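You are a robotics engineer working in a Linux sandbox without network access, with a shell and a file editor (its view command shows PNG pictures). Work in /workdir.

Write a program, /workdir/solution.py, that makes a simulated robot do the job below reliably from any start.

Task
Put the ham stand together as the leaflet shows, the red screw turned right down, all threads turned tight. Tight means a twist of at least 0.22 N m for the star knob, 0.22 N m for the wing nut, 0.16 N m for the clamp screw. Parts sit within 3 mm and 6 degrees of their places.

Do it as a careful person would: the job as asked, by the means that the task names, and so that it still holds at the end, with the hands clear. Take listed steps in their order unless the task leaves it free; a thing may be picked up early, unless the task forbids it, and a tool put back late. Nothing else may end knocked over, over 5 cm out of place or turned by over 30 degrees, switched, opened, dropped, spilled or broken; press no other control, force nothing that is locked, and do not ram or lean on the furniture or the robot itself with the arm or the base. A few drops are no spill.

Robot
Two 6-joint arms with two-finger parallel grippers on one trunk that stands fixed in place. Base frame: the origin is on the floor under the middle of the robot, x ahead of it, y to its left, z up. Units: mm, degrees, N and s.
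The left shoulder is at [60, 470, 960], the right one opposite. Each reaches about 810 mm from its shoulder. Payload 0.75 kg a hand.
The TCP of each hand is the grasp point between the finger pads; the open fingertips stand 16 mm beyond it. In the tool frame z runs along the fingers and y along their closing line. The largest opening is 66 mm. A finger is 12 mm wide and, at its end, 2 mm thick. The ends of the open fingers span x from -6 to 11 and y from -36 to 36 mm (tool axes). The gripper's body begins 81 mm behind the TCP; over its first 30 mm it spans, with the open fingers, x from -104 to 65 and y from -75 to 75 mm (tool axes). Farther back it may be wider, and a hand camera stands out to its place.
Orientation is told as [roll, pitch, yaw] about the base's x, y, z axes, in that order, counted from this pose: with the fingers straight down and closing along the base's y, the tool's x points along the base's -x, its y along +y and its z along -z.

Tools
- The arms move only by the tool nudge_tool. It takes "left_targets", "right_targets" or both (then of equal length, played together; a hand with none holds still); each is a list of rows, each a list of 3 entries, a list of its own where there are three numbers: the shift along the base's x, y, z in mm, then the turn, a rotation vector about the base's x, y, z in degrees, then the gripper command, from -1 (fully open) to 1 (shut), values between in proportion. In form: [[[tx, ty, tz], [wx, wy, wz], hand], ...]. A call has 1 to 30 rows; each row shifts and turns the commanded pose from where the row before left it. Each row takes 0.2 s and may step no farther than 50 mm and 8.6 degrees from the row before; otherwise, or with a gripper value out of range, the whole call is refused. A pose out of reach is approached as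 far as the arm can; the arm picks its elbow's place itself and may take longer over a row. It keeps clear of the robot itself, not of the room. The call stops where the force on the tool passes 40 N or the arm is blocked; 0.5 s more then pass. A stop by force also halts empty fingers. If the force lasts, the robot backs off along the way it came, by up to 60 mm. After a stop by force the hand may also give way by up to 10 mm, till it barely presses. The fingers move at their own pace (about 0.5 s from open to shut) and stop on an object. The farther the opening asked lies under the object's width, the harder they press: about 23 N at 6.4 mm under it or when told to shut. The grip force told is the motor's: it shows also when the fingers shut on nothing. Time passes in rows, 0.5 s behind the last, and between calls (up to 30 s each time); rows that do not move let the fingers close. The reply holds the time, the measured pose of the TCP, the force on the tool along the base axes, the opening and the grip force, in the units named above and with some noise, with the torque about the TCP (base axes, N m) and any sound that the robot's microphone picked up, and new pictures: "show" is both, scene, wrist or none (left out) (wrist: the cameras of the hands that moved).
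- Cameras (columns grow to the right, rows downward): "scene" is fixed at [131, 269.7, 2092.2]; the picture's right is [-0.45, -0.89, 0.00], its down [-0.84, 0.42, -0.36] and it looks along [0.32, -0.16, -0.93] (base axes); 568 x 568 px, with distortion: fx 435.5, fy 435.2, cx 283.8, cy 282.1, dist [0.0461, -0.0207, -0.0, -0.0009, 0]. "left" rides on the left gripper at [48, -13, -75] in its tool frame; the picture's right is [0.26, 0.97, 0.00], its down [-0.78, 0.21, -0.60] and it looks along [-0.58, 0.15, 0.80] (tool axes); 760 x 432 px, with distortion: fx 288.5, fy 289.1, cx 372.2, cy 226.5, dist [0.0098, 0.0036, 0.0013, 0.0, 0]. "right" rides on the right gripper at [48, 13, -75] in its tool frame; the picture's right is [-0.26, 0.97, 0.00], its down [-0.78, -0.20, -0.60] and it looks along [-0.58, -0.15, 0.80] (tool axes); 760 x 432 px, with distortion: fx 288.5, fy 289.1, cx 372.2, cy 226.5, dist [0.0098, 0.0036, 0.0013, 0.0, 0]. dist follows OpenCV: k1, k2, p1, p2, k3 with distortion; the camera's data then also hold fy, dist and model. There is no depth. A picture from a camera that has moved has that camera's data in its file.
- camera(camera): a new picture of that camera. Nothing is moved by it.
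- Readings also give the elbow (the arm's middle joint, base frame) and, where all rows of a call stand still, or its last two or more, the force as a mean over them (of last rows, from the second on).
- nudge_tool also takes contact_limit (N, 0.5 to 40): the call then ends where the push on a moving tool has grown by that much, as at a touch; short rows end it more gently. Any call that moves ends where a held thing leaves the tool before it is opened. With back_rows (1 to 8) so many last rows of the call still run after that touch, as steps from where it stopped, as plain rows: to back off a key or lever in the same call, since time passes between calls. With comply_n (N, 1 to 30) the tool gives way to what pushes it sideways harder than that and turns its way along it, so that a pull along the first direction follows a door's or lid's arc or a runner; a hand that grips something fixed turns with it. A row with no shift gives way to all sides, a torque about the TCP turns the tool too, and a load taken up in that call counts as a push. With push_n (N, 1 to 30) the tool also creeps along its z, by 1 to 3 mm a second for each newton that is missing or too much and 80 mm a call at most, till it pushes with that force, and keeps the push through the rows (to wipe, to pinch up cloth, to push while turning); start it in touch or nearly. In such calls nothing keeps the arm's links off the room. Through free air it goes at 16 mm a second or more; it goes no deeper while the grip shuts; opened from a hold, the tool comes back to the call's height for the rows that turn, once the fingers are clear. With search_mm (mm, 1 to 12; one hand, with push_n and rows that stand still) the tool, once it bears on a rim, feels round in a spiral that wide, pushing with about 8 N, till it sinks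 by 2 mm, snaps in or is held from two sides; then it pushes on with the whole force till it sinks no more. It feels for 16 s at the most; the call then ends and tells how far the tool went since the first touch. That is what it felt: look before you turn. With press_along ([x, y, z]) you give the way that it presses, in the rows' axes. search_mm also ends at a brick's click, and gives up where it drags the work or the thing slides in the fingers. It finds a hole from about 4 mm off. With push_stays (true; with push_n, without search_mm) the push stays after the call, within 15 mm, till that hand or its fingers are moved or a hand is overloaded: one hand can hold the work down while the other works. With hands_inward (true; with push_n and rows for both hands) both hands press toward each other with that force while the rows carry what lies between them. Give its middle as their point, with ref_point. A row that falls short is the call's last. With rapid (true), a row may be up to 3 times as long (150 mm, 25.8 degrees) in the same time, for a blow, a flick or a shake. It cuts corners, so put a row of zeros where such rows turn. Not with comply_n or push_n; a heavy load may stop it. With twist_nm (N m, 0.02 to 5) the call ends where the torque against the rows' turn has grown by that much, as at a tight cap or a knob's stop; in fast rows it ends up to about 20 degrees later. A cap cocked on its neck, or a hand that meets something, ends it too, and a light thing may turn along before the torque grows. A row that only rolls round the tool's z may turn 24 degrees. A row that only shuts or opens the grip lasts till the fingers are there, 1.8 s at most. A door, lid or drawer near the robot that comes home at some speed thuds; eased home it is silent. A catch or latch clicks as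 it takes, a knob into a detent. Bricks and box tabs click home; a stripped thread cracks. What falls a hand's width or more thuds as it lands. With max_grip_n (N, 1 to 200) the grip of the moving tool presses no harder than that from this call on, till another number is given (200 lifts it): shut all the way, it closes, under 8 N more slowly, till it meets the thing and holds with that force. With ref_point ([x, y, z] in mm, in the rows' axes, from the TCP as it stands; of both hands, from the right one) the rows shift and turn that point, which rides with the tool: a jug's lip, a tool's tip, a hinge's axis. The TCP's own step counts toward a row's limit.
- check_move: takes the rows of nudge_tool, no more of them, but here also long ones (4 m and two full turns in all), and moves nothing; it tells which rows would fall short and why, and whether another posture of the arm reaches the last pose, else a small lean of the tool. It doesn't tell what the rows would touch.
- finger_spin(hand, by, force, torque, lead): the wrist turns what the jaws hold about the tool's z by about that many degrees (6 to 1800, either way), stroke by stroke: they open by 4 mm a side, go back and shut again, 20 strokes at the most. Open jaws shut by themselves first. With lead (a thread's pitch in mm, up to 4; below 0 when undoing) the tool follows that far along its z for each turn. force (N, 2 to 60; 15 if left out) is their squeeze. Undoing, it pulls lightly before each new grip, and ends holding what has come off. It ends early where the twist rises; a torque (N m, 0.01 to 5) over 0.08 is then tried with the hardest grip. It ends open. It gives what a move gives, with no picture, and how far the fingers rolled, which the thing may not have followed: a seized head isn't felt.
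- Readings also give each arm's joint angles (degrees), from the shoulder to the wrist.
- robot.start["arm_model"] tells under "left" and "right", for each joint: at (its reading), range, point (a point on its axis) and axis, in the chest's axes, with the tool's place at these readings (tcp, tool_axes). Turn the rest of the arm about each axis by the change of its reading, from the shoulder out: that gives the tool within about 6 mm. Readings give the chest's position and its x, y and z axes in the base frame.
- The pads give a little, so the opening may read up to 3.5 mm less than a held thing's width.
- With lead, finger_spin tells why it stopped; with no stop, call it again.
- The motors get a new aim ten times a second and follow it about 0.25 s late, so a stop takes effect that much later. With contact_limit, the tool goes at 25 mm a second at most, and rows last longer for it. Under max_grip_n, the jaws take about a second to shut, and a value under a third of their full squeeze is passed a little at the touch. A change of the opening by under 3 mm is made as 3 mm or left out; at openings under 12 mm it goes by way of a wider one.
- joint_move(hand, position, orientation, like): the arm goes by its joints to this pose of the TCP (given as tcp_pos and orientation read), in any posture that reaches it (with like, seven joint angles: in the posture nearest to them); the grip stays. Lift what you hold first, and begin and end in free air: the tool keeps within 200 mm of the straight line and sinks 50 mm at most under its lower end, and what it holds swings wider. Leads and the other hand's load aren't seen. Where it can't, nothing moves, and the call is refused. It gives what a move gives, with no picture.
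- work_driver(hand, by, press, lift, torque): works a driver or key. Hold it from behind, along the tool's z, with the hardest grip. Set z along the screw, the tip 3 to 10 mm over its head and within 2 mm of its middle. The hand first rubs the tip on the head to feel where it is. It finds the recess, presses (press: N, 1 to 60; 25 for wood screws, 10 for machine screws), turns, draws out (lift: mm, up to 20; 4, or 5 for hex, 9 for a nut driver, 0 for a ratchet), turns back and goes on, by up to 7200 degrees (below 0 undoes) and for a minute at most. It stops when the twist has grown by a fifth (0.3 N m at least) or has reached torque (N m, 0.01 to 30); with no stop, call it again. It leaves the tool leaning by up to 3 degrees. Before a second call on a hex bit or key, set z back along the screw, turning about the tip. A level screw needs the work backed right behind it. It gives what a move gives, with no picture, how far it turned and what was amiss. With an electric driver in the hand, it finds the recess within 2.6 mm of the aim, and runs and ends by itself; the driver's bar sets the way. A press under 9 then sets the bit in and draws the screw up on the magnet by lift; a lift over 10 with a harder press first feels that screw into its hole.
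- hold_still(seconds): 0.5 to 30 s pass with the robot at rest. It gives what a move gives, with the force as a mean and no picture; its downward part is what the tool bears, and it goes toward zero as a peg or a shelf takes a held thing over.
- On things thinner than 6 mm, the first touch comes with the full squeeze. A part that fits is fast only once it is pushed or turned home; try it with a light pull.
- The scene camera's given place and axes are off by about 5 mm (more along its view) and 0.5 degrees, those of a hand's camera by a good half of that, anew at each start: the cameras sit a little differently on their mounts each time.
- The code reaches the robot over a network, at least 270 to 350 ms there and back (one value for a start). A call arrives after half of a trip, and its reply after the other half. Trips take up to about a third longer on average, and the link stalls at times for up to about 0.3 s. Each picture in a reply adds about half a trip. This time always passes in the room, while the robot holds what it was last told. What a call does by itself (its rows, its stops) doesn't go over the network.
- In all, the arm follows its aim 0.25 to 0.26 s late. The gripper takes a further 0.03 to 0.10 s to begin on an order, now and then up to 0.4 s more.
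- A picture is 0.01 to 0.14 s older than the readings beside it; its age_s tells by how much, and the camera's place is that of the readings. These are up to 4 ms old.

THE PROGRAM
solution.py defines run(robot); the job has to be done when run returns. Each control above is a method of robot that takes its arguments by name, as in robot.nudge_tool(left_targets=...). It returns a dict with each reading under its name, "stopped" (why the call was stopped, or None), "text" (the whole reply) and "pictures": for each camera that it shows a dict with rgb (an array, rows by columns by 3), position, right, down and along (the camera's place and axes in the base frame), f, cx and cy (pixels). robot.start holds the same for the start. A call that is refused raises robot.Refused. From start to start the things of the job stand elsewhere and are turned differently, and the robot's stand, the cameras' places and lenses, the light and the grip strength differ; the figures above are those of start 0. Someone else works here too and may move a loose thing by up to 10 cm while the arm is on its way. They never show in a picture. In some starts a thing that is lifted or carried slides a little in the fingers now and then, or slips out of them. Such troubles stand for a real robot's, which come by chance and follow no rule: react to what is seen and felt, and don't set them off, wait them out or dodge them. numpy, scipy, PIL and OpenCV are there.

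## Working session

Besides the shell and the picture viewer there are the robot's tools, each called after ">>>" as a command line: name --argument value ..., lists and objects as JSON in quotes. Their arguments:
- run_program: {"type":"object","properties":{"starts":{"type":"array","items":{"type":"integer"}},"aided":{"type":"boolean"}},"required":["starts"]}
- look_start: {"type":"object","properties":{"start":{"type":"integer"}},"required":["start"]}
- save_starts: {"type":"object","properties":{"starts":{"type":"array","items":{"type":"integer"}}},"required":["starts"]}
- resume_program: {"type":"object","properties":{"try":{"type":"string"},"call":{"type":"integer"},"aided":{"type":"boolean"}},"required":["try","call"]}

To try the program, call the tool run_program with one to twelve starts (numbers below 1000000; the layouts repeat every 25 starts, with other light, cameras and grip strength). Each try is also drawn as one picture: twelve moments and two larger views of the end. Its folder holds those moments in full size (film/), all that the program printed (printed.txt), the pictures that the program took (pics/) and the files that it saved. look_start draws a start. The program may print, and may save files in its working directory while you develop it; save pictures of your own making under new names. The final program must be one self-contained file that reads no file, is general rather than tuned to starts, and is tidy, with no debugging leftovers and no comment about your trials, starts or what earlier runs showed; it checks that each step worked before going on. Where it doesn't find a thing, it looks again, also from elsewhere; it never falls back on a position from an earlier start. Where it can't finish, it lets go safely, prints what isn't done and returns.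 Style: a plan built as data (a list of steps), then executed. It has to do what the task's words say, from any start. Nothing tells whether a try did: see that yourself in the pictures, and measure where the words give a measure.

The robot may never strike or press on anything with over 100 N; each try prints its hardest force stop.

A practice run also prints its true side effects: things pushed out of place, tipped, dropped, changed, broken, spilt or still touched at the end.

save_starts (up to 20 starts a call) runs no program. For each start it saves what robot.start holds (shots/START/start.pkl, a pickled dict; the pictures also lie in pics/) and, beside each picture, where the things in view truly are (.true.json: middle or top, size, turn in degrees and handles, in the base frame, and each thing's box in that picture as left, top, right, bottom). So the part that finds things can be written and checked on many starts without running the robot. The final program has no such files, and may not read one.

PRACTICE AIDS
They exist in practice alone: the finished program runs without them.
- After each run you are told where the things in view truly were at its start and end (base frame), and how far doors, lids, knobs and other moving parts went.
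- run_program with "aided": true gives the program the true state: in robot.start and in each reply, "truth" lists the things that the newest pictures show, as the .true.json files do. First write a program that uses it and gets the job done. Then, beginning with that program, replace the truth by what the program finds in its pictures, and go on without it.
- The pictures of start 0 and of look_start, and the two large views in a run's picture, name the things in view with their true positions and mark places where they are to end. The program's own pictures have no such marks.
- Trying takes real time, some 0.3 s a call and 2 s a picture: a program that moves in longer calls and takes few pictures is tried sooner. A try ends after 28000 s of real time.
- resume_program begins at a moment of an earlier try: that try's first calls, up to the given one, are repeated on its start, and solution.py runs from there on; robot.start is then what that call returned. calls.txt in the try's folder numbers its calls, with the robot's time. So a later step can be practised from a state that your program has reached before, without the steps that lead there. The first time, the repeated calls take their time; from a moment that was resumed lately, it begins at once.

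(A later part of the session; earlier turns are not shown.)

```bash
cd /workdir; cat src/38_net.py src/40_camera.py; cat dev_run.py dev_log.py mk.sh; cat lab3.py; cat tplan.py
```

```text
# ---------------------------------------------------------------------------------------------
# A small U-net tells for each 2 x 2 pixels what they show, and whether it is the mouth of a hole.
# ---------------------------------------------------------------------------------------------
LABELS = ['nothing', *PARTS, 'board', 'post', 'leaflet', 'hole']


@cache
def network():
    """Its layers as (kernel, bias). Each stored filter serves four times, a quarter turn further each time."""
    stream, arrays, layers = io.BytesIO(lzma.decompress(base64.b85decode(''.join(WEIGHTS.split())))), [], []
    while header := stream.read(20):
        *sizes, scale = np.frombuffer(header, np.float32)
        arrays.append(scale * np.frombuffer(stream.read(int(np.prod(sizes))), np.int8).reshape(np.array(sizes, int)))
    for kernel, bias in zip(arrays[::2], arrays[1::2]):
        if bias.size == len(LABELS):
            layers.append((np.tile(kernel, (4, 1)), bias[0]))
        else:
            turned = [np.rot90(np.roll(kernel, k * kernel.shape[2] // 4 * bool(layers), 2), k) for k in range(4)]
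            layers.append((np.concatenate(turned, 3), np.tile(bias[0], 4)))
    return layers


def segment(rgb, masked):
    """For each label a picture of half the size: its chance, from 0 to 255."""
    layers = iter(network())

    def convolve(x, stride=1):
        kernel, bias = next(layers)
        margin, (height, width, _) = (len(kernel) - stride) // 2, x.shape
        wide, total = np.pad(x, ((margin, margin), (margin, margin), (0, 0))), 0
        for i, j in np.ndindex(kernel.shape[:2]):
            total += wide[i:i + height:stride, j:j + width:stride] @ kernel[i, j]
        return total + bias

    def block(x):
        return x + convolve(np.maximum(convolve(x / np.sqrt(np.mean(x * x, 2, keepdims=True) + 0.1)), 0))

    def doubled(x):
        return cv2.resize(x, None, fx=2, fy=2)

    rows, columns = masked.shape
    colours = np.log((rgb + 12.0) / 100) @ [(0.55, 4, -2.5), (0.55, -4, -2.5), (0.55, 0, 5)]
    x = np.tile(np.float32([0, 0, 0, 1]), (rows + -rows % 32, columns + -columns % 32, 1))
    x[:rows, :columns] = np.dstack([colours * (masked == 0)[..., None], masked])
    x, skips, scores = np.maximum(convolve(x, 2), 0), [], 0
    for _ in range(4):
        skips.append(x)
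        x = block(convolve(np.max([x[::2, ::2], x[::2, 1::2], x[1::2, ::2], x[1::2, 1::2]], axis=0)))
    x = block(x)
    for depth in (3, 2, 1, 0):
        x = block(skips[depth] + doubled(convolve(x)))
        if depth < 3:
            scores = convolve(x) + (doubled(scores) if depth < 2 else 0)
    scores = np.moveaxis(scores[:rows // 2, :columns // 2], 2, 0)
    chances = np.concatenate([softmax(scores[:-1], axis=0), expit(scores[-1:])])
    return dict(zip(LABELS, np.ascontiguousarray(chances * 255 + 0.5).astype(np.uint8)))


# ---------------------------------------------------------------------------------------------
# Pictures, and the calibration of an arm from the pictures of its own camera.
# ---------------------------------------------------------------------------------------------
def picture_pose(picture):
    left, _, right = np.linalg.svd(np.c_[picture['right'], picture['down'], picture['along']])
    return pose(picture['position'], left @ right)


class View:
    """A picture from a hand's camera, with the arm's joint angles and the opening of its fingers."""

    def __init__(self, picture, arm, joints, opening):
        self.rgb, self.arm, self.joints, self.opening = picture['rgb'], arm, joints, opening
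        self.size = np.array(self.rgb.shape[1::-1])
        self.focus = np.array([picture['f'], picture.get('fy', picture['f'])])
        self.centre = np.array([picture['cx'], picture['cy']])
        self.dist = np.array(picture.get('dist', np.zeros(5)), float)
        self.pose = arm.place(joints) @ arm.mount

    def local(self, points):
        return (points - self.pose[:3, 3]) @ self.pose[:3, :3]

    def pixels(self, local):
        flat = np.clip(local[..., :2] / np.maximum(local[..., 2:], 1.0), -30, 30)
        k1, k2, p1, p2, k3 = self.dist
        near = np.clip(flat, -1.6, 1.6)
        r = np.minimum(np.sum(flat ** 2, -1, keepdims=True), 2.6)
        bent = flat * (1 + r * (k1 + r * (k2 + r * k3))) + 2 * near * (near @ (p2, p1))[..., None] + r * (p2, p1)
        return bent * self.focus + self.centre

    def project(self, points):
        return self.pixels(self.local(points))

    def flat(self, pixels):
        """Where pixels lie on the plane at depth one."""
        matrix = np.array([[self.focus[0], 0, self.centre[0]], [0, self.focus[1], self.centre[1]], [0, 0, 1]])
        return cv2.undistortPoints(np.array(pixels, float).reshape(-1, 1, 2), matrix, self.dist).reshape(-1, 2)

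    def rays(self, pixels):
        flat = self.flat(pixels)
        return unit(np.c_[flat, np.ones(len(flat))] @ self.pose[:3, :3].T)

    @cached_property
    def covered(self):
        return self.blind(1.0)

    @cached_property
    def clear(self):
        """The pixels that lie well away from the fingers and the picture's edge."""
        return cv2.erode(1 - self.covered, np.ones((5, 5), np.uint8), borderValue=0)

    @cached_property
    def labels(self):
        return segment(self.rgb, self.covered)

    def is_clear(self, pixels):
        column, row = np.moveaxis(np.clip(pixels + 0.5, 0, self.size - 1).astype(int), -1, 0)
        return self.clear[row, column] > 0

    def shows(self, points):
        local = self.local(points)
        return (local[..., 2] > 20) & self.is_clear(self.pixels(local))

    def chance(self, label, pixels):
        """How likely it is that a grid of pixels shows this."""
        return cv2.remap(self.labels[label], np.float32((pixels - 0.5) / 2), None, cv2.INTER_LINEAR) / 255

    def border(self, label, pixels, normals, is_rim, reach):
        """How many pixels along its normal the label's border lies from each pixel, and how much that counts."""
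        steps = np.outer(reach, np.linspace(-1.5, 1.5, 31))
        lines = pixels[:, None] + normals[:, None] * steps[..., None]
        inside = np.where(is_rim[:, None], self.chance('hole', lines), self.chance(label, lines)) - 0.5
        before, after = inside[:, :-1], inside[:, 1:]
        places = steps[:, :-1] + 0.1 * reach[:, None] * before / np.maximum(before - after, 1e-6)
        places[(before <= 0) | (after > 0) | ~self.is_clear(lines[:, 1:])] = np.inf
        offset = places[np.arange(len(places)), abs(places).argmin(1)]
        found = offset < np.inf
        return np.where(found, offset, 2 * reach * np.sign(inside[:, 15])), np.where(found, 1.0, 0.2)

    def blind(self, margin):
        """The pixels that the hand's own fingers may cover."""
        mask = np.zeros(self.size[::-1], np.uint8)
        for piece in fingers(self.opening):
            local = apply(inverse(self.arm.mount), piece)
            grown = local[:, None] + margin * box((-1, 1), (-1, 1), (0,))
            cv2.fillConvexPoly(mask, cv2.convexHull(self.pixels(grown.reshape(-1, 3)).round().astype(np.int32)), 1)
        return mask


def feature_tracks(views):
    """Spots that three or more views share: for each sighting its view, its spot and its flat position."""
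    sift, found, groups = cv2.SIFT_create(2000, contrastThreshold=0.02), [], {}
    for view in views:
        keys, marks = sift.detectAndCompute(cv2.cvtColor(view.rgb, cv2.COLOR_RGB2GRAY), 1 - view.blind(4.0))
        found.append((view.flat([np.subtract(key.pt, 0.25) for key in keys]), np.sqrt(marks / marks.sum(1)[:, None])))

    def root(item):
        while groups.setdefault(item, item) != item:
            item = groups[item]
        return item

    for i, j in itertools.combinations(range(len(views)), 2):
        likeness = found[i][1] @ found[j][1].T
        own, other, back = np.arange(len(likeness)), likeness.argmax(1), likeness.argmax(0)
        best = likeness[own, other]
        likeness[own, other] = 0
        sure = (1 - best < 0.64 * (1 - likeness.max(1))) & (back[other] == own)
        if sure.sum() < 20:
            continue
        own, other = own[sure], other[sure]
        _, fits = cv2.findEssentialMat(found[i][0][own], found[j][0][other], np.eye(3), cv2.RANSAC, 0.999, 0.0035)
        if fits is not None and fits.sum() >= 18:
            for a, b in zip(own[fits[:, 0] > 0], other[fits[:, 0] > 0]):
                groups[root((i, a))] = root((j, b))
    tracks = {}
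    for item in list(groups):
        tracks.setdefault(root(item), []).append(item)
    tracks = [track for track in tracks.values() if 3 <= len(track) == len({view for view, _ in track})]
    sightings = [(view, spot, found[view][0][key]) for spot, track in enumerate(tracks) for view, key in track]
    return [np.array(column) for column in zip(*sightings)]


def summed(index, values, count):
    total = np.zeros((count,) + values.shape[1:])
    np.add.at(total, index, values)
    return total


def calibrate(arm, views):
    """Fits the joint offsets and the camera's mount so that the views agree; returns the spots that they share."""
    seen_in, spot, flat = feature_tracks(views)
    count, spots, joints = len(views), spot.max() + 1, np.array([view.joints for view in views])
    spread = np.r_[0.01, [1.5] * 4, 4, [3] * 3, [0.35] * 3, np.tile([0.2] * 3 + [0.04] * 3, count)]
    state = np.zeros(len(spread))

    def cameras(values):
        mount = arm.given_mount @ pose(values[6:9], turn(values[9:12]))
        poses, slack = arm.base @ forward(joints + values[:6]) @ mount, values[12:].reshape(-1, 6)
        poses[:, :3, 3] += slack[:, :3]
        poses[:, :3, :3] = Rotation.from_rotvec(slack[:, 3:], degrees=True).as_matrix() @ poses[:, :3, :3]
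        return poses, mount

    for scale in (30, 20, 12, 8, 5, 3, 2, 1.5, 1, 1, 0.7, 0.7, 0.7, 0.7):
        poses = cameras(state)[0]
        origin, axes = poses[seen_in, :3, 3], poses[seen_in, :3, :3]
        if scale > 1:
            ray = unit(np.einsum('nij,nj->ni', axes, np.c_[flat, np.ones(len(flat))]))
            across = np.eye(3) - ray[:, :, None] * ray[:, None]
            firmness = summed(spot, across, spots) + 1e-9 * np.eye(3)
            points = np.linalg.solve(firmness, summed(spot, across @ origin[..., None], spots))[..., 0]
        offset = points[spot] - origin
        local = np.einsum('nji,nj->ni', axes, offset)
        depth = np.maximum(local[:, 2:], 1)
        sound = (np.linalg.eigvalsh(firmness)[:, 0] > 0.003) & (summed(spot, depth[:, 0] < 30, spots) == 0)
        error = (local[:, :2] / depth - flat) * views[0].focus[0]
        weight = (sound[spot] / (1 + np.sum(error ** 2, 1) / scale ** 2) ** 1.5 / (0.5 * scale) ** 2)[:, None, None]
        by_point = np.concatenate([np.tile(np.eye(2), (len(flat), 1, 1)), (-local[:, :2] / depth)[..., None]], 2)
        by_point = views[0].focus[0] / depth[..., None] * by_point @ np.swapaxes(axes, 1, 2)
        by_camera = np.concatenate([-by_point, np.radians(by_point @ cross_matrix(offset))], 2)
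        point_t, camera_t = weight * np.swapaxes(by_point, 1, 2), weight * np.swapaxes(by_camera, 1, 2)
        point_inverse = np.linalg.inv(summed(spot, point_t @ by_point, spots) + 1e-5 * np.eye(3))
        point_pull = summed(spot, point_t @ error[..., None], spots)
        mixed = np.zeros((spots, count, 6, 3))
        mixed[spot, seen_in] = camera_t @ by_point
        mixed = mixed.reshape(spots, -1, 3)
        reduced = mixed @ point_inverse
        normal = block_diag(*summed(seen_in, camera_t @ by_camera, count)) - np.tensordot(reduced, mixed, ((0, 2), (0, 2)))
        pull = summed(seen_in, camera_t @ error[..., None], count).ravel() - (reduced @ point_pull).sum(0)[:, 0]
        moved = [cameras(state + 0.01 * step)[0] for step in np.eye(12, len(state))]
        chain = np.column_stack([np.c_[(m - poses)[:, :3, 3], turn_vector(m @ np.linalg.inv(poses))].ravel() * 100
                                 for m in moved] + [np.eye(6 * count)])
        step = -np.linalg.solve(chain.T @ normal @ chain + np.diag(spread ** -2), chain.T @ pull + state / spread ** 2)
        state += step
        points -= (point_inverse @ (point_pull + (chain @ step @ mixed)[..., None]))[..., 0]
    poses, arm.mount = cameras(state)
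    arm.offsets = state[:6]
    for view, camera in zip(views, poses):
        view.pose = camera
    return points[sound & (summed(spot, norm(error, axis=1) < 1.2, spots) >= 3)]


def level(arm, views, points):
    """Turns and shifts the arm's base so that the counter, on which most of the spots lie, is the plane z = 0."""
    points = points[(abs(points[:, 2]) < 40) & (abs(points[:, 0] - 50) < 200)]
    terms, rng = np.c_[points[:, :2], np.ones(len(points))], np.random.default_rng(0)
    guesses = [np.linalg.lstsq(terms[some], points[some, 2], rcond=None)[0]
               for some in rng.integers(len(points), size=(400, 3))]
    plane = max(guesses, key=lambda guess: np.sum(abs(terms @ guess - points[:, 2]) < 0.8))
    for scale in (1, 0.7, 0.5, 0.5):
        weight = 1 / (1 + ((terms @ plane - points[:, 2]) / scale) ** 2)
        plane = np.linalg.lstsq(terms * weight[:, None], points[:, 2] * weight, rcond=None)[0]
    rebase(arm, views, pose(rotation=turn(swing(np.r_[-plane[:2], 1], EZ))) @ pose(-plane[2] * EZ))


def rebase(arm, views, motion):
    arm.base = motion @ arm.base
    for view in views:
        view.pose = motion @ view.pose

import glob,traceback,sys,copy,resource
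cv2.setNumThreads(1)
START=int(os.getcwd().split('start')[-1].split('_')[0]); SPY=JOB=None; SHOTS=[]; TRUTH={}; CUR=[None]
WB=np.r_[np.array(json.load(open('/workdir/boards.json'))[str(START%25)])+[2,-5],900]
LOG=open('log.txt','w')
def log(*a):
    for f in [LOG]+[sys.stdout]*(a[0] in('FAILED','   !')): print('[%d %.0f]'%(SPY.n,SPY.clock),*[('%.2f'%x if isinstance(x,float) else x) for x in a],flush=True,file=f)
def pv(T): return '(%.1f %.1f %.1f|%.0f %.0f %.0f)'%(*T[:3,3],*turn_vector(T))
def terr(p):
    C=[t for t in SPY.truth if KIND.get(t['name'])==p.kind]
    if not C: return ''
    t=min(C,key=lambda t:norm(t['centre']-WB-p.centre)); return 'truth%+.1f%+.1f%+.1f tilt %d/%.0f'%(*(t['centre']-WB-p.centre),t['tilt'],angle(p.pose[:3,2],EZ))
class Spy:
    def __init__(s,robot): s._r=robot; s.start=robot.start; s.Refused=robot.Refused; s.log=[]; s.n=0; s.clock=robot.start.get('clock',0); s.truth=[]; s.limit=1e9
    def __getattr__(s,name):
        def f(**k):
            if s.clock>s.limit and name=='camera': s.limit=1e9; raise GiveUp('DEV time cap')
            r=getattr(s._r,name)(**k); s.n+=1; s.clock=r.get('clock',s.clock)
            if name=='camera': s.truth=r.get('truth',[])
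            odd={a:r[a] for a in r if 'reach' in a or 'sound' in a or 'hear' in a}
            if r.get('stopped') and 'twist_nm' not in k or odd: log('   !',r.get('stopped'),odd,sys._getframe(3).f_code.co_name,sys._getframe(4).f_code.co_name)
            s.log.append((s.n,name,k,{a:b for a,b in r.items() if a not in('pictures','truth')})); return r
< truncated lines 282-332 >
...ce); return f(s,*a,**k)
@spy(Thread,'tighten')
def _(f,s): log('  turning',s.arm.side,'tilt %.0f'%angle(s.hold[:3,2],-EZ),s.first,s.span,'h %.1f'%s.height); return f(s)
@spy(Thread,'stroke')
def _(f,s,start):
    r=f(s,start); s.n=getattr(s,'n',0)+1
    if r[1] or s.n<4 or s.part.kind=='nut': log('  stroke',s.n,'%.0f->%.0f'%(start,r[0]),r[1],'open',s.arm.opening,'M',s.arm.torque,'F',s.arm.force)
    return r
@spy(Thread,'watch')
def _(f,s):
    h,y=s.height,s.yaw; f(s); p=s.part; p.pose=s.placed(s.height,s.yaw); SHOTS[-1]['fits'].append((p.kind,p.pose,'thread')); log('  thread v%d'%SHOTS[-1]['no'],'z %.1f->%.1f'%(h,s.height),'yaw %.0f->%.0f'%(wrap(y),wrap(s.yaw)),lf(),terr(p))
_print=print
def print(*a,**k):
    if 'file' in k: return _print(*a,**k)
    log('   !',*a)
def save():
    pickle.dump(dict(shots=SHOTS,log=SPY.log,WB=WB),open('rec.pkl','wb'))
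def checkpoint(left):
    JOB.arms[0].send([],wait=True); st=dict(JOB.__dict__); st['arms']=[{k:v for k,v in a.__dict__.items() if k!='robot'} for a in JOB.arms]; st['busy']=JOB.busy and JOB.busy.side; st['parts']=[dict(p.__dict__) for p in JOB.parts]; st['steps']=[JOB.parts.index(q.part) if q.part in JOB.parts else None for q in PLAN]; st.pop('held',0); st.pop('robot',0)
    pickle.dump((st,left,SPY.n),open('ck_%.1f.pkl'%SPY.clock,'wb')); save(); log('CHECKPOINT next',left[:1],'cpu %.0f mem %d'%(time.process_time(),resource.getrusage(0).ru_maxrss/1000))
def run(robot):
    global SPY,JOB
    SPY=Spy(robot); JOB=job=Job(SPY); left=list(STEPS(START))
    try:
        if SPY.clock>0:
            ck=min(glob.glob('/workdir/runs/*_start%d*/ck_*.pkl'%START),key=lambda f:(round(abs(float(f.split('ck_')[1][:-4])-SPY.clock),1),-os.path.getmtime(f))); st,old,SPY.n=pickle.load(open(ck,'rb')); log('resume',ck)
            for a,d in zip(job.arms,st.pop('arms')): a.__dict__.update(d)
            job.__dict__.update(st); job.busy=next((a for a in job.arms if a.side==st['busy']),None); job.parts=[Part(**d) for d in st['parts']]; [setattr(q,'part',job.parts[i]) for q,i in zip(PLAN,st['steps']) if i is not None]; left=[k for k in left if old and k>=old[0]]
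        else: job.survey(); checkpoint(left)
        while left:
            CUR[0]=k=left.pop(0); step=PLAN[int(k)]; log('STEP',k,step.name); SPY.limit=SPY.clock+CAP
            try: job.do(step)
            except Exception as e:
                log('FAILED',repr(e),'' if isinstance(e,(Trouble,GiveUp)) else traceback.format_exc(),[x.name for x in traceback.extract_tb(e.__traceback__) if x.name not in('_','<lambda>')])
                job.stand_down()
                if not GO_ON: break
            checkpoint(left)
        job.park()
    finally: save()

import pickle,time,json,os
np.set_printoptions(suppress=True,linewidth=200,precision=2)
class Spy:
    """records what the robot is told and answers"""
    def __init__(s,robot): s._r=robot; s.start=robot.start; s.Refused=robot.Refused; s.log=[]; s.last=robot.start; s.n=0
    def __getattr__(s,name):
        def f(**k):
            r=getattr(s._r,name)(**k); s.last=r; s.n+=1
            odd=[a for a in r if 'reach' in a]
            if r.get('stopped') or odd: print('   !',s.n,r.get('stopped'),odd)
            s.log.append((name,k,{a:b for a,b in r.items() if a not in('pictures','text')})); return r
        return f
def layout_of(start):
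    """board centre in the base frame, from the aided truth"""
    for s in range(25):
        T=json.load(open(f'/workdir/shots/{s}/pics/000_scene.true.json'))['things']
        if sum(any(norm(np.subtract(t['centre'],u['centre']))<3 for u in start['truth']) for t in T)>9: return s,np.r_[np.array(json.load(open('/workdir/boards.json'))[str(s)])+[2,-2],900]
KIND={'column foot ring':'ring','turned column':'column','spacer sleeve':'sleeve','steady pin':'pin','notched yoke':'yoke','clamp bar':'bar','cradle foot':'foot','ham cradle':'cradle','drip dish':'dish','star knob':'knob','wing nut':'nut','clamp screw':'screw'}
cd /workdir && python build.py 'src/*.py' dev_log.py dev_run.py "$@" cfg.py >/dev/null && python -c "import ast;ast.parse(open('solution.py').read())" && echo built
# usage: lab3.py RUN...  labels the views of dev runs (rec.pkl) into data/ ; poses kept in runs/RUN/lab.pkl
from label import *
import dev,collections
cv2.setNumThreads(1)
View.border=grad_border
def load(run,R,n):
    v=shot(run,R,n); h=v.shot['held']
    if h and v.opening>h[2]['width']-5: v.opening=max(v.opening,h[2]['width']-.5)
    return v
def pivot(v,T): return inverse(v.pose)@T
def rows_fit(rows,centre,spread,reach,gone=np.zeros(6)):
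    slope=np.c_[rows[:,3:6],np.radians(np.cross(rows[:,:3]-centre,rows[:,3:6]))]; off,trust,length,blur=rows[:,6:].T; prior=np.diag(np.array(spread,float)**-2); step=np.zeros(6)
    for tol in (1,.5,.3):
        w=trust*length/10/blur**2/(1+((off-slope@step)/np.maximum(tol*reach,1.2*blur))**2); step=np.linalg.solve(slope.T@(slope*w[:,None])+prior,slope.T@(w*off)-prior@gone)
    return step
def support(kind,T,views,bl):
    r=misfits({kind:PARTS[kind]},T,views,.8,bl)
    return float((r[:,7]/(1+(r[:,6]/(1.5*r[:,9]))**4))@(r[:,8]/r[:,9])/((r[:,8]/r[:,9]).sum()+1e-9))
def label_run(run):
    run,_,cut=run.partition(':'); R=rec(run); S=R['shots'][:int(cut or 9999)]; WB=R['WB']; N=len(S); first=next(s['no'] for s in S if not s['tag'].startswith('find_board'))
    known=next(s for s in S if s['parts'] and s['step'] is not None); ep=collections.defaultdict(list); seg=collections.Counter(); was={}; keys=[]
    V=cache(lambda n:load(run,R,n)); V=__import__('functools').lru_cache(40)(lambda n:load(run,R,n))
    for s in S[first:]:
        parts=s['parts'] if s['step'] is not None else known['parts']; hid=s['held'] and s['held'][0]; tool=s['pose']@inverse(s['mount']); bel=[]
        for k,T,seated,i in parts:
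            if i==hid: T=tool@inverse(s['held'][1])
            for f in s['fits']:
                if f[0]==k and f[2] and norm(f[1][:3,3]-T[:3,3])<40 and (f[2]!='held' or i==hid): T=f[1]
            turning=seated and s['step'] is not None and k==PLAN[int(s['step'])].kind and any(f[2]=='thread' for f in s['fits']) and norm(T[:2,3]-PLAN[int(s['step'])].seat[:2,3])<15
            state=(i==hid,turning and s['no'])
            if was.get(i,state)!=state and not (was[i][1] and not turning): seg[i]+=1
            was[i]=state; bel.append((k,T,i,i==hid))
        tr=[t for t in s['truth'] if t['name'] in KIND]; used=set()
        for t in tr:
            k=KIND[t['name']]; c=np.array(t['centre'])-WB; C=[b for b in bel if b[0]==k and b[2] not in used]
            b=min(C,key=lambda b:norm(apply(b[1],PARTS[k].middle)-c),default=None)
            if b and norm(apply(b[1],PARTS[k].middle)-c)>30: b=None
            if b: used.add(b[2])
            if b and b[3]: key=('h',k,b[2],seg[b[2]])
            else:
                sig=np.r_[c,t['yaw']*(PARTS[k].symmetry>0 or t['tilt']%180>0),t['tilt']]; key=next((q for q in keys if q[1]==k and abs(wrap(np.array(q[2])-sig)).max()<1.1),None)
                if not key: key=('t',k,tuple(sig)); keys.append(key)
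            ep[key].append((s['no'],t,b and b[1]))
        for k,T,i,h in bel:
            if i not in used and sum(KIND[t['name']]==k for t in tr)<KIT[k]: ep[('h' if h else 'b',k,i,seg[i])].append((s['no'],None,T))
    for key,E in list(ep.items()):      # split holds that slid
        if key[0]=='h' and all(t for n,t,T in E):
            c=[apply(inverse(S[n]['pose']),t['centre']-WB) for n,t,T in E]; cut=[0]
            for j in range(1,len(E)):
                if norm(c[j]-np.mean(c[cut[-1]:j],0))>2.6: cut.append(j)
            if len(cut)>1:
                del ep[key]
                for a,b in zip(cut,cut[1:]+[len(E)]): ep[key+(a,)]=E[a:b]
    stand=[(BOARD,np.eye(4)),(POSTS,np.eye(4)),(FURNITURE,np.eye(4))]; items=collections.defaultdict(list); rough=collections.defaultdict(list)
    for key,E in ep.items():
        for n,t,T in E:
            if T is not None: rough[n].append((key,PARTS[key[1]],T))
    for key,E in ep.items():
        k=key[1]; sh=PARTS[k]; n,t,B=E[-1]; model={k:sh}; loose=t is None
        if key[0]=='h':
            views=[copy_view(V(n)) for n,t,T in E][:8]; cands=[]
            for v in views: v.pose=np.eye(4)
            for n,t,T in E[:8]:
                if t: X=min((nearest_twin(k,X,T) for X in truth_poses(t,WB)),key=lambda X:norm(turn_vector(inverse(X)@T)),default=T); cands.append(inverse(S[n]['pose'])@X)
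                else: cands.append(inverse(S[n]['pose'])@T)
            cands=[nearest_twin(k,X,cands[0]) for X in cands]; M=cands[0]
            for j,X in enumerate(cands[1:]): M=blend(M,X,1/(j+2))
            cands=[M,inverse(S[E[0][0]]['pose'])@E[0][2]]; bl=[]; spread=(.5,.5,.7,.7,.7,.7)
        else:
            c=apply(B,sh.middle) if loose else t['centre']-WB; ns=sorted((n for n,_,_ in E),key=lambda n:norm(S[n]['pose'][:3,3]-c)); views=[]
            for m in ns:
                loc=apply(inverse(S[m]['pose']),c)
                if loc[2]>20 and abs(loc[0])<1.3*loc[2] and -.8*loc[2]<loc[1]<.7*loc[2] and V(m).shows(apply(B if B is not None else pose(c-sh.middle),sh.corners)).mean()>.3: views.append(V(m))
                if len(views)>=7: break
            cands=[B] if loose else truth_poses(t,WB)+([shifted(B,c-apply(B,sh.middle))] if B is not None and t['tilt']%180 and abs(angle(B[:3,2],EZ)-t['tilt'])<4 else [])
            if loose and sh.symmetry and B[2,2]>.95: cands=[B@spun(EZ,a) for a in range(0,360//sh.symmetry,15)]
            bl=stand+[(s2,T) for q,s2,T in rough[ns[0]] if q!=key and q[0]!='h' and norm(T[:3,3]-c)<120]; spread=(.6,.6,.6,.8,.8,.8)
        if loose: spread=(1.5,1.5,1.5,3,3,5)
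        fits=[refine(model,X,views,spread,(2.5,1.5,1,.8) if loose else (1.5,1,.8),bl) for X in cands]
        sc=[support(k,f.pose,views,bl)+.04*(j==0 and key[0]=='h') for j,f in enumerate(fits)]; j=int(np.argmax(sc)); T=fits[j].pose
        if os.environ.get('VERB') and (sc[j]<.45 or loose) and views: print(run,key[0],k,E[0][0],E[-1][0],'loose'*loose,'%.2f'%sc[j],flush=True)
        for n,t,_ in E: items[n].append(dict(kind=k,pose=S[n]['pose']@T if key[0]=='h' else T,held=key[0]=='h',loose=loose,score=sc[j]))
    L0=known['scenery'][0]; TL=fit_rigid(LEAFLET_STAND,L0); out={}
    TL=refine({'leaflet':LEAFLET},TL,[V(n) for n in range(first,first+24,2)],(3,3,.3,.05,.05,1),(5,3,2,1.5)).pose
    board=np.eye(4)
    for n in range(first,N):
        if 'sweep' in S[n]['tag'] and (n%8 if S[n]['step'] is not None else n%2): continue
        v=copy_view(V(n)); it=items[n]; eye=v.pose[:3,3]; allb=[(PARTS[i['kind']],i['pose']) for i in it]
        near=[i for i in it if norm(i['pose'][:3,3]-eye)<330 and v.shows(apply(i['pose'],PARTS[i['kind']].corners)).any()]
        def others(i): return stand+[(PARTS[o['kind']],o['pose']) for o in near if o is not i]
        if S[n]['step'] is not None:
            P0=v.pose; tot=np.zeros(6)
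            for reach in (1.8,1):
                rows=np.vstack([misfits({i['kind']:PARTS[i['kind']]},i['pose'],[v],reach,others(i)) for i in near if not i['held']]+[misfits(STAND,board,[v],reach,[(PARTS[o['kind']],o['pose']) for o in near])])
                rows[:,8]*=np.minimum(1,(120/norm(rows[:,:3]-eye,axis=1))**2); st=rows_fit(rows,eye,(.5,.5,.5,.15,.15,.15),reach,tot); tot+=st; v.pose=inverse(shifted(about(eye,st[3:]),st[:3]))@v.pose
            for i in it:
                if i['held']: i['pose']=v.pose@inverse(P0)@i['pose']
        un=[(Shape([LEAFLET_STAND]),TL)]
        for i in near:
            sh=PARTS[i['kind']]
            if not i['held'] and norm(i['pose'][:3,3]-eye)<220: i['pose']=refine({i['kind']:sh},i['pose'],[v],(.25,.25,.25,.3,.3,.3),(1,),others(i)).pose
            if i['loose'] and (i['score']<.33 or support(i['kind'],i['pose'],[v],others(i))<.22) or i['kind']=='nut' and i['held'] and i['score']<(.45 if i['loose'] else .25): i['bad']=True; un.append((Shape([box(*zip(sh.middle-sh.radius-3,sh.middle+sh.radius+3))] if sh.radius<30 else [box(*zip(sh.low-8,sh.high+8))]),i['pose']))
        lost=any(sum(i['kind']==k for i in it)<KIT[k] for k in KIT)
        L=render(v,[(i['kind'],PARTS[i['kind']],i['pose']) for i in it]+[('leaflet',LEAFLET,TL)],un,((-150,-660),(280,-50)) if lost else None); out[n]=dict(pose=v.pose,items=it,opening=v.opening)
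        busy=S[n]['step'] is not None and PLAN[int(S[n]['step'])].kind
        if not (busy=='nut' and int(run[:3])==14 and n%3): save(f'{run}_{n:03d}',v,L)
    pickle.dump(out,open(f'runs/{run}/lab.pkl','wb'))
def copy_view(v):
    import copy; v.covered; v.clear; return copy.copy(v)
def fit_rigid(A,B):
    a,b=A.mean(0),B.mean(0); U,_,W=np.linalg.svd((B-b).T@(A-a)); Rm=U@np.diag([1,1,np.linalg.det(U@W)])@W; return pose(b-Rm@a,Rm)
if __name__=='__main__':
    for run in sys.argv[1:]: t0=time.time(); label_run(run.split('/')[-1]); print(run,int(time.time()-t0),flush=True)
from dev import *
only=sys.argv[2].split(',') if len(sys.argv)>2 else list(PARTS)
def att(T): 
    return 'U' if T[2,2]>.97 else 'D' if T[2,2]<-.97 else 'S'
for run in [r for r in RUNS if r[-2:] in sys.argv[1].split(',') or sys.argv[1]=='all']:
    D,arms,V=loadal(run); del V; P=pickle.load(open(f'runs/{run}/parts1.pkl','rb')); TL=pickle.load(open(f'runs/{run}/leaf2.pkl','rb')); TL=pose(TL[:3,3]*(1,1,0),turn([0,0,turn_vector(TL)[2]]))
    if run.endswith('38'): P.remove([p for p in P if p['kind']=='yoke'][0])
    for p in P: p['done']=False
    out=[]; t=time.time(); R=lambda W:Room([apply(TL,LEAFLET_STAND)]+POSTS.pieces+[apply(o['pose'],x) for o in P if o is not W for x in PARTS[o['kind']].pieces])
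    for st in PLAN:
        C=[p for p in P if p['kind']==st.kind and not p['done']]
        if not C: continue
        p=C[0]
        if st.kind in only:
            room=R(p); pl=Planner(list(arms.values()),room,st,st.seat); T=p['pose']; chain=''; first=None
            for n in range(6):
                k=pl.pick(T); first=first or k.cost
                if not np.isfinite(k.cost): chain+=' NOPICK(%.0f)'%pl.table(T,pick_risk,pl.twins).min(); break
                skew=norm(turn_vector(pl.twins@k.grasp.hold@inverse(inverse(squared(st.kind,T))@k.tool)),axis=1).min()
                d=pl.drop(k.arm,k.grasp.hold,k.grasp.pinch,True); chain+=' %s%d%s'%(k.arm.side[0],[i for i,x in enumerate(PINCHES[st.kind]) if x is k.grasp.pinch][0],'~%.0f'%skew if skew>9 else 'n' if k.opening<k.grasp.pinch.opening else '')
                if not np.isfinite(d.cost): chain+=' NODROP'; break
                if d.is_seat: break
                T=d.rest; chain+='>%s%s(%d,%d)'%(att(T),'t%.0f'%angle(d.pose[2,:3],T[2,:3])*bool(angle(d.pose[2,:3],T[2,:3])>5 and st.kind in TIPPING)+'!'*int(d.cost>HAPHAZARD),*apply(T,PARTS[st.kind].middle)[:2])
            if first>(11 if len(only)<4 else 22 if st.kind in('nut','screw') else 12): out.append(f"{st.kind}{'^%d'%p['truth']['tilt'] if p['truth']['tilt'] else ''}:{first:.0f}{chain};")
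        p['pose']=st.seat; p['done']=True
    print(run[-2:],D['W'][:2].astype(int),' '.join(out),'%.0fs'%(time.time()-t),flush=True)
```

```bash
cd /workdir; cat train.py; cat export.py; ls data | wc -l; ls runs; pgrep -af train.py
```

```text
# usage: train.py OUT STEPS LR [INIT] ; data/*.jpg (RGB order) + *.png labels
import os,sys; os.environ['OPENBLAS_NUM_THREADS']='1'
import numpy as np,cv2,glob,pickle,time
from scipy.linalg.blas import sgemm
cv2.setNumThreads(1); F=np.float32
E=lambda k,d:type(d)(os.environ.get(k,d))
CH=eval(E('CH','(24,56,96,112,112)')); MIX=np.array([[.55,4,-2.5],[.55,-4,-2.5],[.55,0,5]],F)
EQ=E('EQ',4)
def expand(W,kind):
    """W: (k,k,in,out/EQ) -> matrix (k*k*in, out); kinds: first (plain input), mid, head (plain output)"""
    if kind=='bias': return np.tile(W,EQ)
    if kind=='hb': return W
    if kind=='head': return np.tile(W[0,0],(EQ,1))
    f=np.concatenate([np.rot90(W if kind=='first' else np.roll(W,r*W.shape[2]//EQ,2),r) for r in range(EQ)],3)
    if kind=='first': f=f.reshape(3,2,3,2,4,-1).transpose(0,2,1,3,4,5)
    return f.reshape(-1,f.shape[-1])
def spec():
    S=[('first',6,4,CH[0],1)]
    blk=lambda c:[('mid',3,c,c,1),('mid',1,c,c,.3)]
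    for a,b in zip(CH,CH[1:]): S+=[('mid',1,a,b,.7)]+blk(b)
    S+=blk(CH[-1])
    for l in range(len(CH)-2,-1,-1): S+=[('mid',1,CH[l+1],CH[l],.4)]+blk(CH[l])+([('head',1,CH[l],17,.1)] if l<3 else [])
    return S
SPEC=spec()
def init(rng):
    P=[]
    for kind,k,i,o,g in SPEC:
        sh=(k,k,i//EQ,o) if kind=='head' else (k,k,i,o//EQ); P+=[rng.normal(0,g*(2/i/k/k)**.5,sh).astype(F),np.zeros(sh[3],F)]
    P[-1][0]=3; P[-1][16]=-3
    return P
IDX=None
def full(P):
    global IDX
    if IDX is None:
        ar=lambda p:np.arange(p.size).reshape(p.shape); IDX=[(expand(ar(P[2*j]),s[0]),expand(ar(P[2*j+1]),'hb' if s[0]=='head' else 'bias')) for j,s in enumerate(SPEC)]
    return [np.vstack([P[2*j].ravel()[a],P[2*j+1][b]]) for j,(a,b) in enumerate(IDX)]
def gather(G,P):
    out=[]
    for j,(a,b) in enumerate(IDX): out+=[np.bincount(a.ravel(),G[j][:-1].ravel()).reshape(P[2*j].shape).astype(F),np.bincount(b,G[j][-1]).astype(F)]
    return out
def up(x): return cv2.resize(x,None,fx=2,fy=2,interpolation=cv2.INTER_LINEAR)
K4=np.array([.25,.75,.75,.25],F)
def upT(g): return np.ascontiguousarray(cv2.sepFilter2D(g,-1,K4,K4,anchor=(1,1),borderType=cv2.BORDER_REPLICATE)[::2,::2])
def s2d(x): h,w,c=x.shape; return x.reshape(h//2,2,w//2,2*c).transpose(0,2,1,3).reshape(h//2,w//2,4*c)
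def d2s(x): h,w,c=x.shape; return x.reshape(h,w,2,c//2).transpose(0,2,1,3).reshape(2*h,2*w,c//4)
def padded(x):
    h,w,c=x.shape; p=np.zeros((h+3,w+2,c),F); p[1:h+1,1:w+1]=x; return p.reshape(-1,c)
def corr(p,Ws,h,w,bias):
    n=h*(w+2); y=np.empty((n,Ws[0].shape[1]),F); y[:]=bias
    for a in range(0,n,1500):
        b=min(n,a+1500)
        for k in range(9): o=k//3*(w+2)+k%3; sgemm(1.,Ws[k].T,p[a+o:b+o].T,1.,y[a:b].T,overwrite_c=1)
    return y.reshape(h,w+2,-1)[:,:w]
def conv(x,W):
    h,w,c=x.shape; p=padded(x); Ws=W[:-1].reshape(9,c,-1); y=np.maximum(corr(p,Ws,h,w,W[-1]),0)
    def back(g,G,need=True):
        g=g*(y>0); q=padded(g); n=h*(w+2); gq=q[w+3:w+3+n]; Gs=G[:-1].reshape(9,c,-1)
        for a in range(0,n,1000):
            b=min(n,a+1000)
            for k in range(9): o=k//3*(w+2)+k%3; Gs[k]+=p[a+o:b+o].T@gq[a:b]
        G[-1]+=np.ones(n,F)@gq
        if need: return corr(q,np.ascontiguousarray(Ws[::-1].transpose(0,2,1)),h,w,0)
    return y,back
def lin(x,W,relu=False):
    h,w,c=x.shape; f=x.reshape(-1,c); y=f@W[:-1]+W[-1]
    if relu: np.maximum(y,0,out=y)
    def back(g,G):
        g=g.reshape(h*w,-1)
        if relu: g=g*(y>0)
        G[:-1]+=f.T@g; G[-1]+=np.ones(len(g),F)@g; return (g@W[:-1].T).reshape(h,w,c)
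    return y.reshape(h,w,-1),back
def nconv(x,W):
    c=x.shape[2]; r=1/np.sqrt(np.einsum('ijk,ijk->ij',x,x)[...,None]/F(c)+F(.1)); u=x*r; y,b=conv(u,W)
    def back(g,G): g=b(g,G); return (g-u*(np.einsum('ijk,ijk->ij',g,u)[...,None]/F(c)))*r
    return y,back
NORM=E('NORM',1)
def net(x,P):
    B=[]; it=iter(P); M=[]
    def do(f,x,*a): y,b=f(x,next(it),*a); B.append(b); return y
    block=lambda x:x+do(lin,do(nconv if NORM else conv,x))
    x=do(conv,s2d(x)); S=[]
    for _ in CH[1:]:
        S.append(x); m=np.maximum(np.maximum(x[::2,::2],x[1::2,::2]),np.maximum(x[::2,1::2],x[1::2,1::2])); M.append((x,m)); x=block(do(lin,m))
    x=block(x); y=None
    for l in range(len(S)-1,-1,-1):
        x=block(S[l]+up(do(lin,x)))
        if l<3: y=do(lin,x)+(0 if y is None else up(y))
    def back(gy,G):
        Z=list(zip(B,G))
        def un(g,*a): b,Gi=Z.pop(); return b(g,Gi,*a)
        K=[]; g=0
        for l in range(len(S)):
            if l<3: g=g+un(gy); gy=upT(gy)
            g=g+un(un(g)); K.append(g); g=un(upT(g))
        g=g+un(un(g))
        for _ in S:
            g=un(g+un(un(g))); x,m=M.pop(); k=K.pop(); h,w,c=m.shape
            g=k+((x.reshape(h,2,w,2,c)==m[:,None,:,None])*g[:,None,:,None]).reshape(x.shape)
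        un(g,False)
    return y,back
def prep(rgb,mask):
    x=cv2.log((rgb.astype(F)+12)/100)@MIX if E('LOG',1) else rgb.astype(F)/64-1.5
    return np.dstack([x*(mask==0)[...,None],mask.astype(F)])
class Data:
    def __init__(s,files,rng):
        s.rng=rng; s.new=[f.split('/')[-1][:3]>'012' for f in files]; s.I=[np.fromfile(f,np.uint8) for f in files]; s.L=[np.fromfile(f[:-3]+'png',np.uint8) for f in files]; s.spots=[[] for _ in range(17)]; s.sprites=[[] for _ in range(13)]
        for i,f in enumerate(files):
            L=cv2.imdecode(s.L[i],0); C=np.where(L<64,L&15,99); im=None; new=f.split('/')[-1][:3]>='015'
            for k in range(17):
                y,x=np.nonzero(C[::2,::2]==k if k<16 else (L[::2,::2]&(16+64+128))==16)
                if len(y)<6: continue
                for j in rng.integers(len(y),size=int(np.clip(len(y)**.5/(6 if k in(0,13,15) else 5),1,8 if k in(0,13,15) else 16))*(E('NUT',4) if new and k==9 and len(y)>200 else 1)): s.spots[k].append((i,int(2*x[j]),int(2*y[j])))
                if 0<k<13 and len(y)>150 and (rng.random()<E('SPR',.5) or new and k==9):
                    n,cc,st,_=cv2.connectedComponentsWithStats((C==k).astype(np.uint8))
                    for c in range(1,n):
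                        x0,y0,w,h,ar=st[c]
                        if ar<600 or x0<4 or y0<4 or x0+w>756 or y0+h>428: continue
                        win=np.s_[y0-3:y0+h+3,x0-3:x0+w+3]; m=(cc[win]==c).astype(np.uint8); ring=cv2.dilate(m,np.ones((3,3)))>m
                        if np.mean((C[win][ring]!=0)&(C[win][ring]<13)&(k!=9)|(C[win][ring]==99))>.12: continue
                        if im is None: im=cv2.imdecode(s.I[i],1)
                        s.sprites[k].append((im[win].copy(),L[win]*m))
        if E('VERB',0): print('spots',[len(a) for a in s.spots],'sprites',[len(a) for a in s.sprites],flush=True)
        p=np.ones(17); p[0]=5; p[9]=4.5; p[6]=1.6; p[3]=1.4; p[14]=2; p[15]=.5; p[16]=1.5; s.p=p/p.sum()
    def sample(s,N=E('N',160),plain=False):
        r=s.rng; k=r.choice(17,p=s.p); i,x,y=s.spots[k][r.integers(len(s.spots[k]))]; im=cv2.imdecode(s.I[i],1); L=cv2.imdecode(s.L[i],0)
        def aff(x,y,sc,to,an):
            M=cv2.getRotationMatrix2D((float(x),float(y)),an,sc); M[:,2]+=to-np.array([x,y])
            if r.random()<.5: M[0]*=-1; M[0,2]+=2*to[0]
            return M
        sc=np.exp(r.normal(.02,.17)) if r.random()<.93 or s.new[i] else r.uniform(1.3,2.2); M=aff(x,y,sc,r.uniform(N/5,N*.8,2),r.uniform(0,360) if r.random()<.6 else r.normal(0,10))
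        im=cv2.warpAffine(im,M,(N,N),flags=cv2.INTER_CUBIC,borderMode=cv2.BORDER_REPLICATE).astype(F); L=cv2.warpAffine(L,M,(N,N),flags=cv2.INTER_NEAREST,borderValue=128)
        g0=im[L<128].mean()/110 if (L<128).any() else 1
        for _ in range(0 if plain else r.choice([0,0,0,0,1,1,2])):
            k=r.integers(1,13) if r.random()<.75 else 9; a,b=s.sprites[k][r.integers(len(s.sprites[k]))]; sc=np.exp(r.uniform(-.3,.6)); sc=min(sc,200/max(b.shape)); M=aff(b.shape[1]/2,b.shape[0]/2,sc,r.uniform(20,N-20,2),r.uniform(0,360))
            a=cv2.warpAffine(a,M,(N,N),flags=cv2.INTER_CUBIC,borderMode=cv2.BORDER_REPLICATE).astype(F)*F(g0**.5*r.uniform(.75,1.2)); al=cv2.warpAffine((b>0).astype(F),M,(N,N))
            if sc>1.2: al=np.clip((cv2.GaussianBlur(al,(0,0),.45*sc)-.5)*sc*1.2+.5,0,1)
            b=k+16*(cv2.warpAffine(((b&16)>0).astype(F),M,(N,N))>.5); m=(al>.5)&(L<128); L[m]=b[m]; im+=(a-im)*cv2.GaussianBlur(al,(0,0),.6)[...,None]
        if r.random()<.12 and not plain:
            for _ in range(r.integers(1,3)): c=r.uniform(30,N-30,2); an=r.uniform(0,7); cv2.fillConvexPoly(L,np.array([c]+[c+400*np.array([np.cos(an+d),np.sin(an+d)]) for d in(0,r.uniform(.4,1.2))]).astype(np.int32),128)
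        gain=cv2.resize(np.exp(r.normal(0,.08,(3,3))).astype(F),(N,N),interpolation=cv2.INTER_CUBIC)[...,None]*np.exp(r.normal(0,.02,3)+r.normal(0,.15)).astype(F)
        im=cv2.pow(np.maximum(im,0)/128,float(np.exp(r.normal(0,.1))))*128*gain
        if r.random()<.3: im=cv2.GaussianBlur(im,(0,0),r.uniform(.4,1.1))
        if r.random()<.5: im+=r.standard_normal((N,N,1),F)*F(r.uniform(0,5))
        return np.clip(im,0,255),L
def lossgrad(y,L):
    h,w,_=y.shape; Q=s2d(L[...,None]).reshape(-1,4); y=y.reshape(-1,17); n=len(y); ok=(Q<64).all(1); C=Q&15; T=np.zeros((n,17),F); ar=np.arange(n)
    for j in range(4): T[ar,C[:,j]]+=.25
    T[:,16]=((Q&16)>0).mean(1); small=((C>0)&(C!=13)&(C!=15)).any(1); lab=(L&31)[::2,::2]*((L&15)!=15)[::2,::2]
    edge=cv2.morphologyEx(lab,cv2.MORPH_GRADIENT,np.ones((3,3),np.uint8)).ravel()>0
    wt=(ok*(1+1.5*small+2.5*edge)).astype(F)/n; z=np.ascontiguousarray(y[:,:16].T); z-=z.max(0); e=np.exp(z); S=e.sum(0); g=np.empty((n,17),F); g[:,:16]=(e/S).T
    g[:,16]=p=1/(1+np.exp(-np.clip(y[:,16],-30,30))); l=wt@(np.log(S)-np.einsum('ij,ji->i',T[:,:16],z)); l2=-wt@np.log(np.maximum(1-abs(p-T[:,16]),1e-6))
    g-=T; g*=wt[:,None]; g[:,16]*=1.5; return np.array([l,l2]),g.reshape(h,w,17)
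def ortho(M):
    X=M.T if M.shape[0]>M.shape[1] else M; X=X/(np.linalg.norm(X)+1e-9)
    for _ in range(5): A=X@X.T; X=3.4445*X+(-4.775*A+2.0315*A@A)@X
    return X.T if M.shape[0]>M.shape[1] else X
def quant(W,step):
    s=max(np.sqrt((W**2).mean())*step*(1 if W.size>3000 else .5 if W.size>1000 else .2 if W.ndim>1 else .1),abs(W).max()/127,1e-6); return (np.round(W/s)*s).astype(F),s
if __name__=='__main__':
    import multiprocessing as mp
    out,steps,lr0=sys.argv[1],int(sys.argv[2]),float(sys.argv[3]); rng=np.random.default_rng(int(time.time())); P=pickle.load(open(sys.argv[4],'rb')) if len(sys.argv)>4 else init(rng)
    files=sorted(glob.glob('/workdir/data/*.jpg')); hold=E('HOLD','start27,014_start3,014_start2').split(','); D=Data([f for f in files if not any(h in f for h in hold)],rng); QS=E('Q',0.); EV=E('EV',500); NB=E('NB',12)
    DV=Data([f for f in files if any(h in f for h in hold)] or files[::20],np.random.default_rng(0)); VAL=[DV.sample(256,True) for _ in range(150)]; VAL=[(a.astype(np.uint8),b) for a,b in VAL]; del DV
    def grads(Pq,n):
        U=full(Pq); G=[0*u for u in U]; L=0
        for j in range(n): im,lab=D.sample(E('N2',256) if j==0 else E('N',160)); y,back=net(prep(im,lab>=128),U); l,g=lossgrad(y,lab); back(g*F(1.8 if j==0 else 1),G); L+=l/NB
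        return gather(G,Pq),L
    def worker(c):
        D.rng=np.random.default_rng(os.getpid())
        while True: c.send(grads(c.recv(),NB//2))
    two=E('TWO',0)
    if two: c1,c2=mp.Pipe(); mp.Process(target=worker,args=(c2,),daemon=True).start()
    EMA=[p.copy() for p in P]; M=[0*p for p in P]; V=[0*p for p in P]; acc=np.zeros(2); t0=time.time(); gn=1; print('params',sum(p.size for p in P),flush=True)
    for t in range(1,steps+1):
        Pq=[quant(p,QS)[0] for p in P] if QS else P
        if two: c1.send(Pq); G,l=grads(Pq,NB//2); G2,l2=c1.recv(); G=[a+b for a,b in zip(G,G2)]; l=l+l2
        else: G,l=grads(Pq,NB)
        acc+=l; lr=lr0*min(1,t/100)*min(1,E('DECAY',1.4)*(1-t/steps)+.01); n=sum((g**2).sum() for g in G)**.5; gn=.98*gn+.02*min(n,3*gn) if t>1 else n; c=min(1,2*gn/n)
        for i,(p,g,m,v) in enumerate(zip(P,G,M,V)):
            g*=c; m*=.92; m+=.08*g; v*=.99; v+=.01*g*g; u=m/(np.sqrt(v/(1-.99**t))+1e-9)
            if p.ndim>1:
                if SPEC[i//2][0]!='head': z=(.92*m+.08*g).reshape(-1,p.shape[3]); u=(ortho(z)*(.25*max(z.shape)**.5)).reshape(p.shape)
                p*=1-lr*E('WD',.05)
            p-=F(lr)*u
        for e,p in zip(EMA,P): e+=(p-e)*F(max(.003,1/t))
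        if t%EV==0: pickle.dump(EMA,open(out+'.ema','wb')); U=full(Pq if QS else EMA); print(t,(acc/EV).round(4),np.mean([lossgrad(net(prep(a,b>=128),U)[0],b)[0] for a,b in VAL],0).round(4),int(time.time()-t0),flush=True); acc[:]=0; pickle.dump(P,open(out,'wb'))
    pickle.dump(P,open(out,'wb'))
import sys,pickle,lzma,base64,textwrap,numpy as np
from train import quant
P=pickle.load(open(sys.argv[1],'rb')); step=float(sys.argv[2]); b=b''
for W in P:
    Q,s=quant(W,step); b+=np.float32([*(1,1,1,*W.shape)[-4:],s]).tobytes()+np.round(Q/s).astype(np.int8).tobytes()
z=lzma.compress(b,filters=[dict(id=lzma.FILTER_LZMA2,preset=9|lzma.PRESET_EXTREME,lc=0,lp=0,pb=0)]); t=base64.b85encode(z).decode()
open('/workdir/src/99_weights.py','w').write('\n\n# The U-net\'s weights: 8-bit matrices, packed with LZMA and written in base 85.\nWEIGHTS = """\n'+'\n'.join(t[i:i+120] for i in range(0,len(t),120))+'\n"""\n'); print(len(b),len(t))
5440
002_start1
004_start0
005_start4
006_start0
007_start0
007_start1
007_start2
008_start0
009_start0
009_start7
010_start26
010_start38
011_start25
011_start27
011_start28
011_start29
011_start30
011_start31
011_start32
011_start33
011_start34
011_start35
011_start36
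011_start37
012_start39
012_start40
012_start41
012_start42
012_start43
012_start44
012_start45
012_start46
012_start47
012_start48
012_start49
013_start0
013_start1
013_start2
013_start3
014_start0
014_start1
014_start2
014_start3
014_start4
014_start5
015_start0
015_start2
015_start4
015_start6
```

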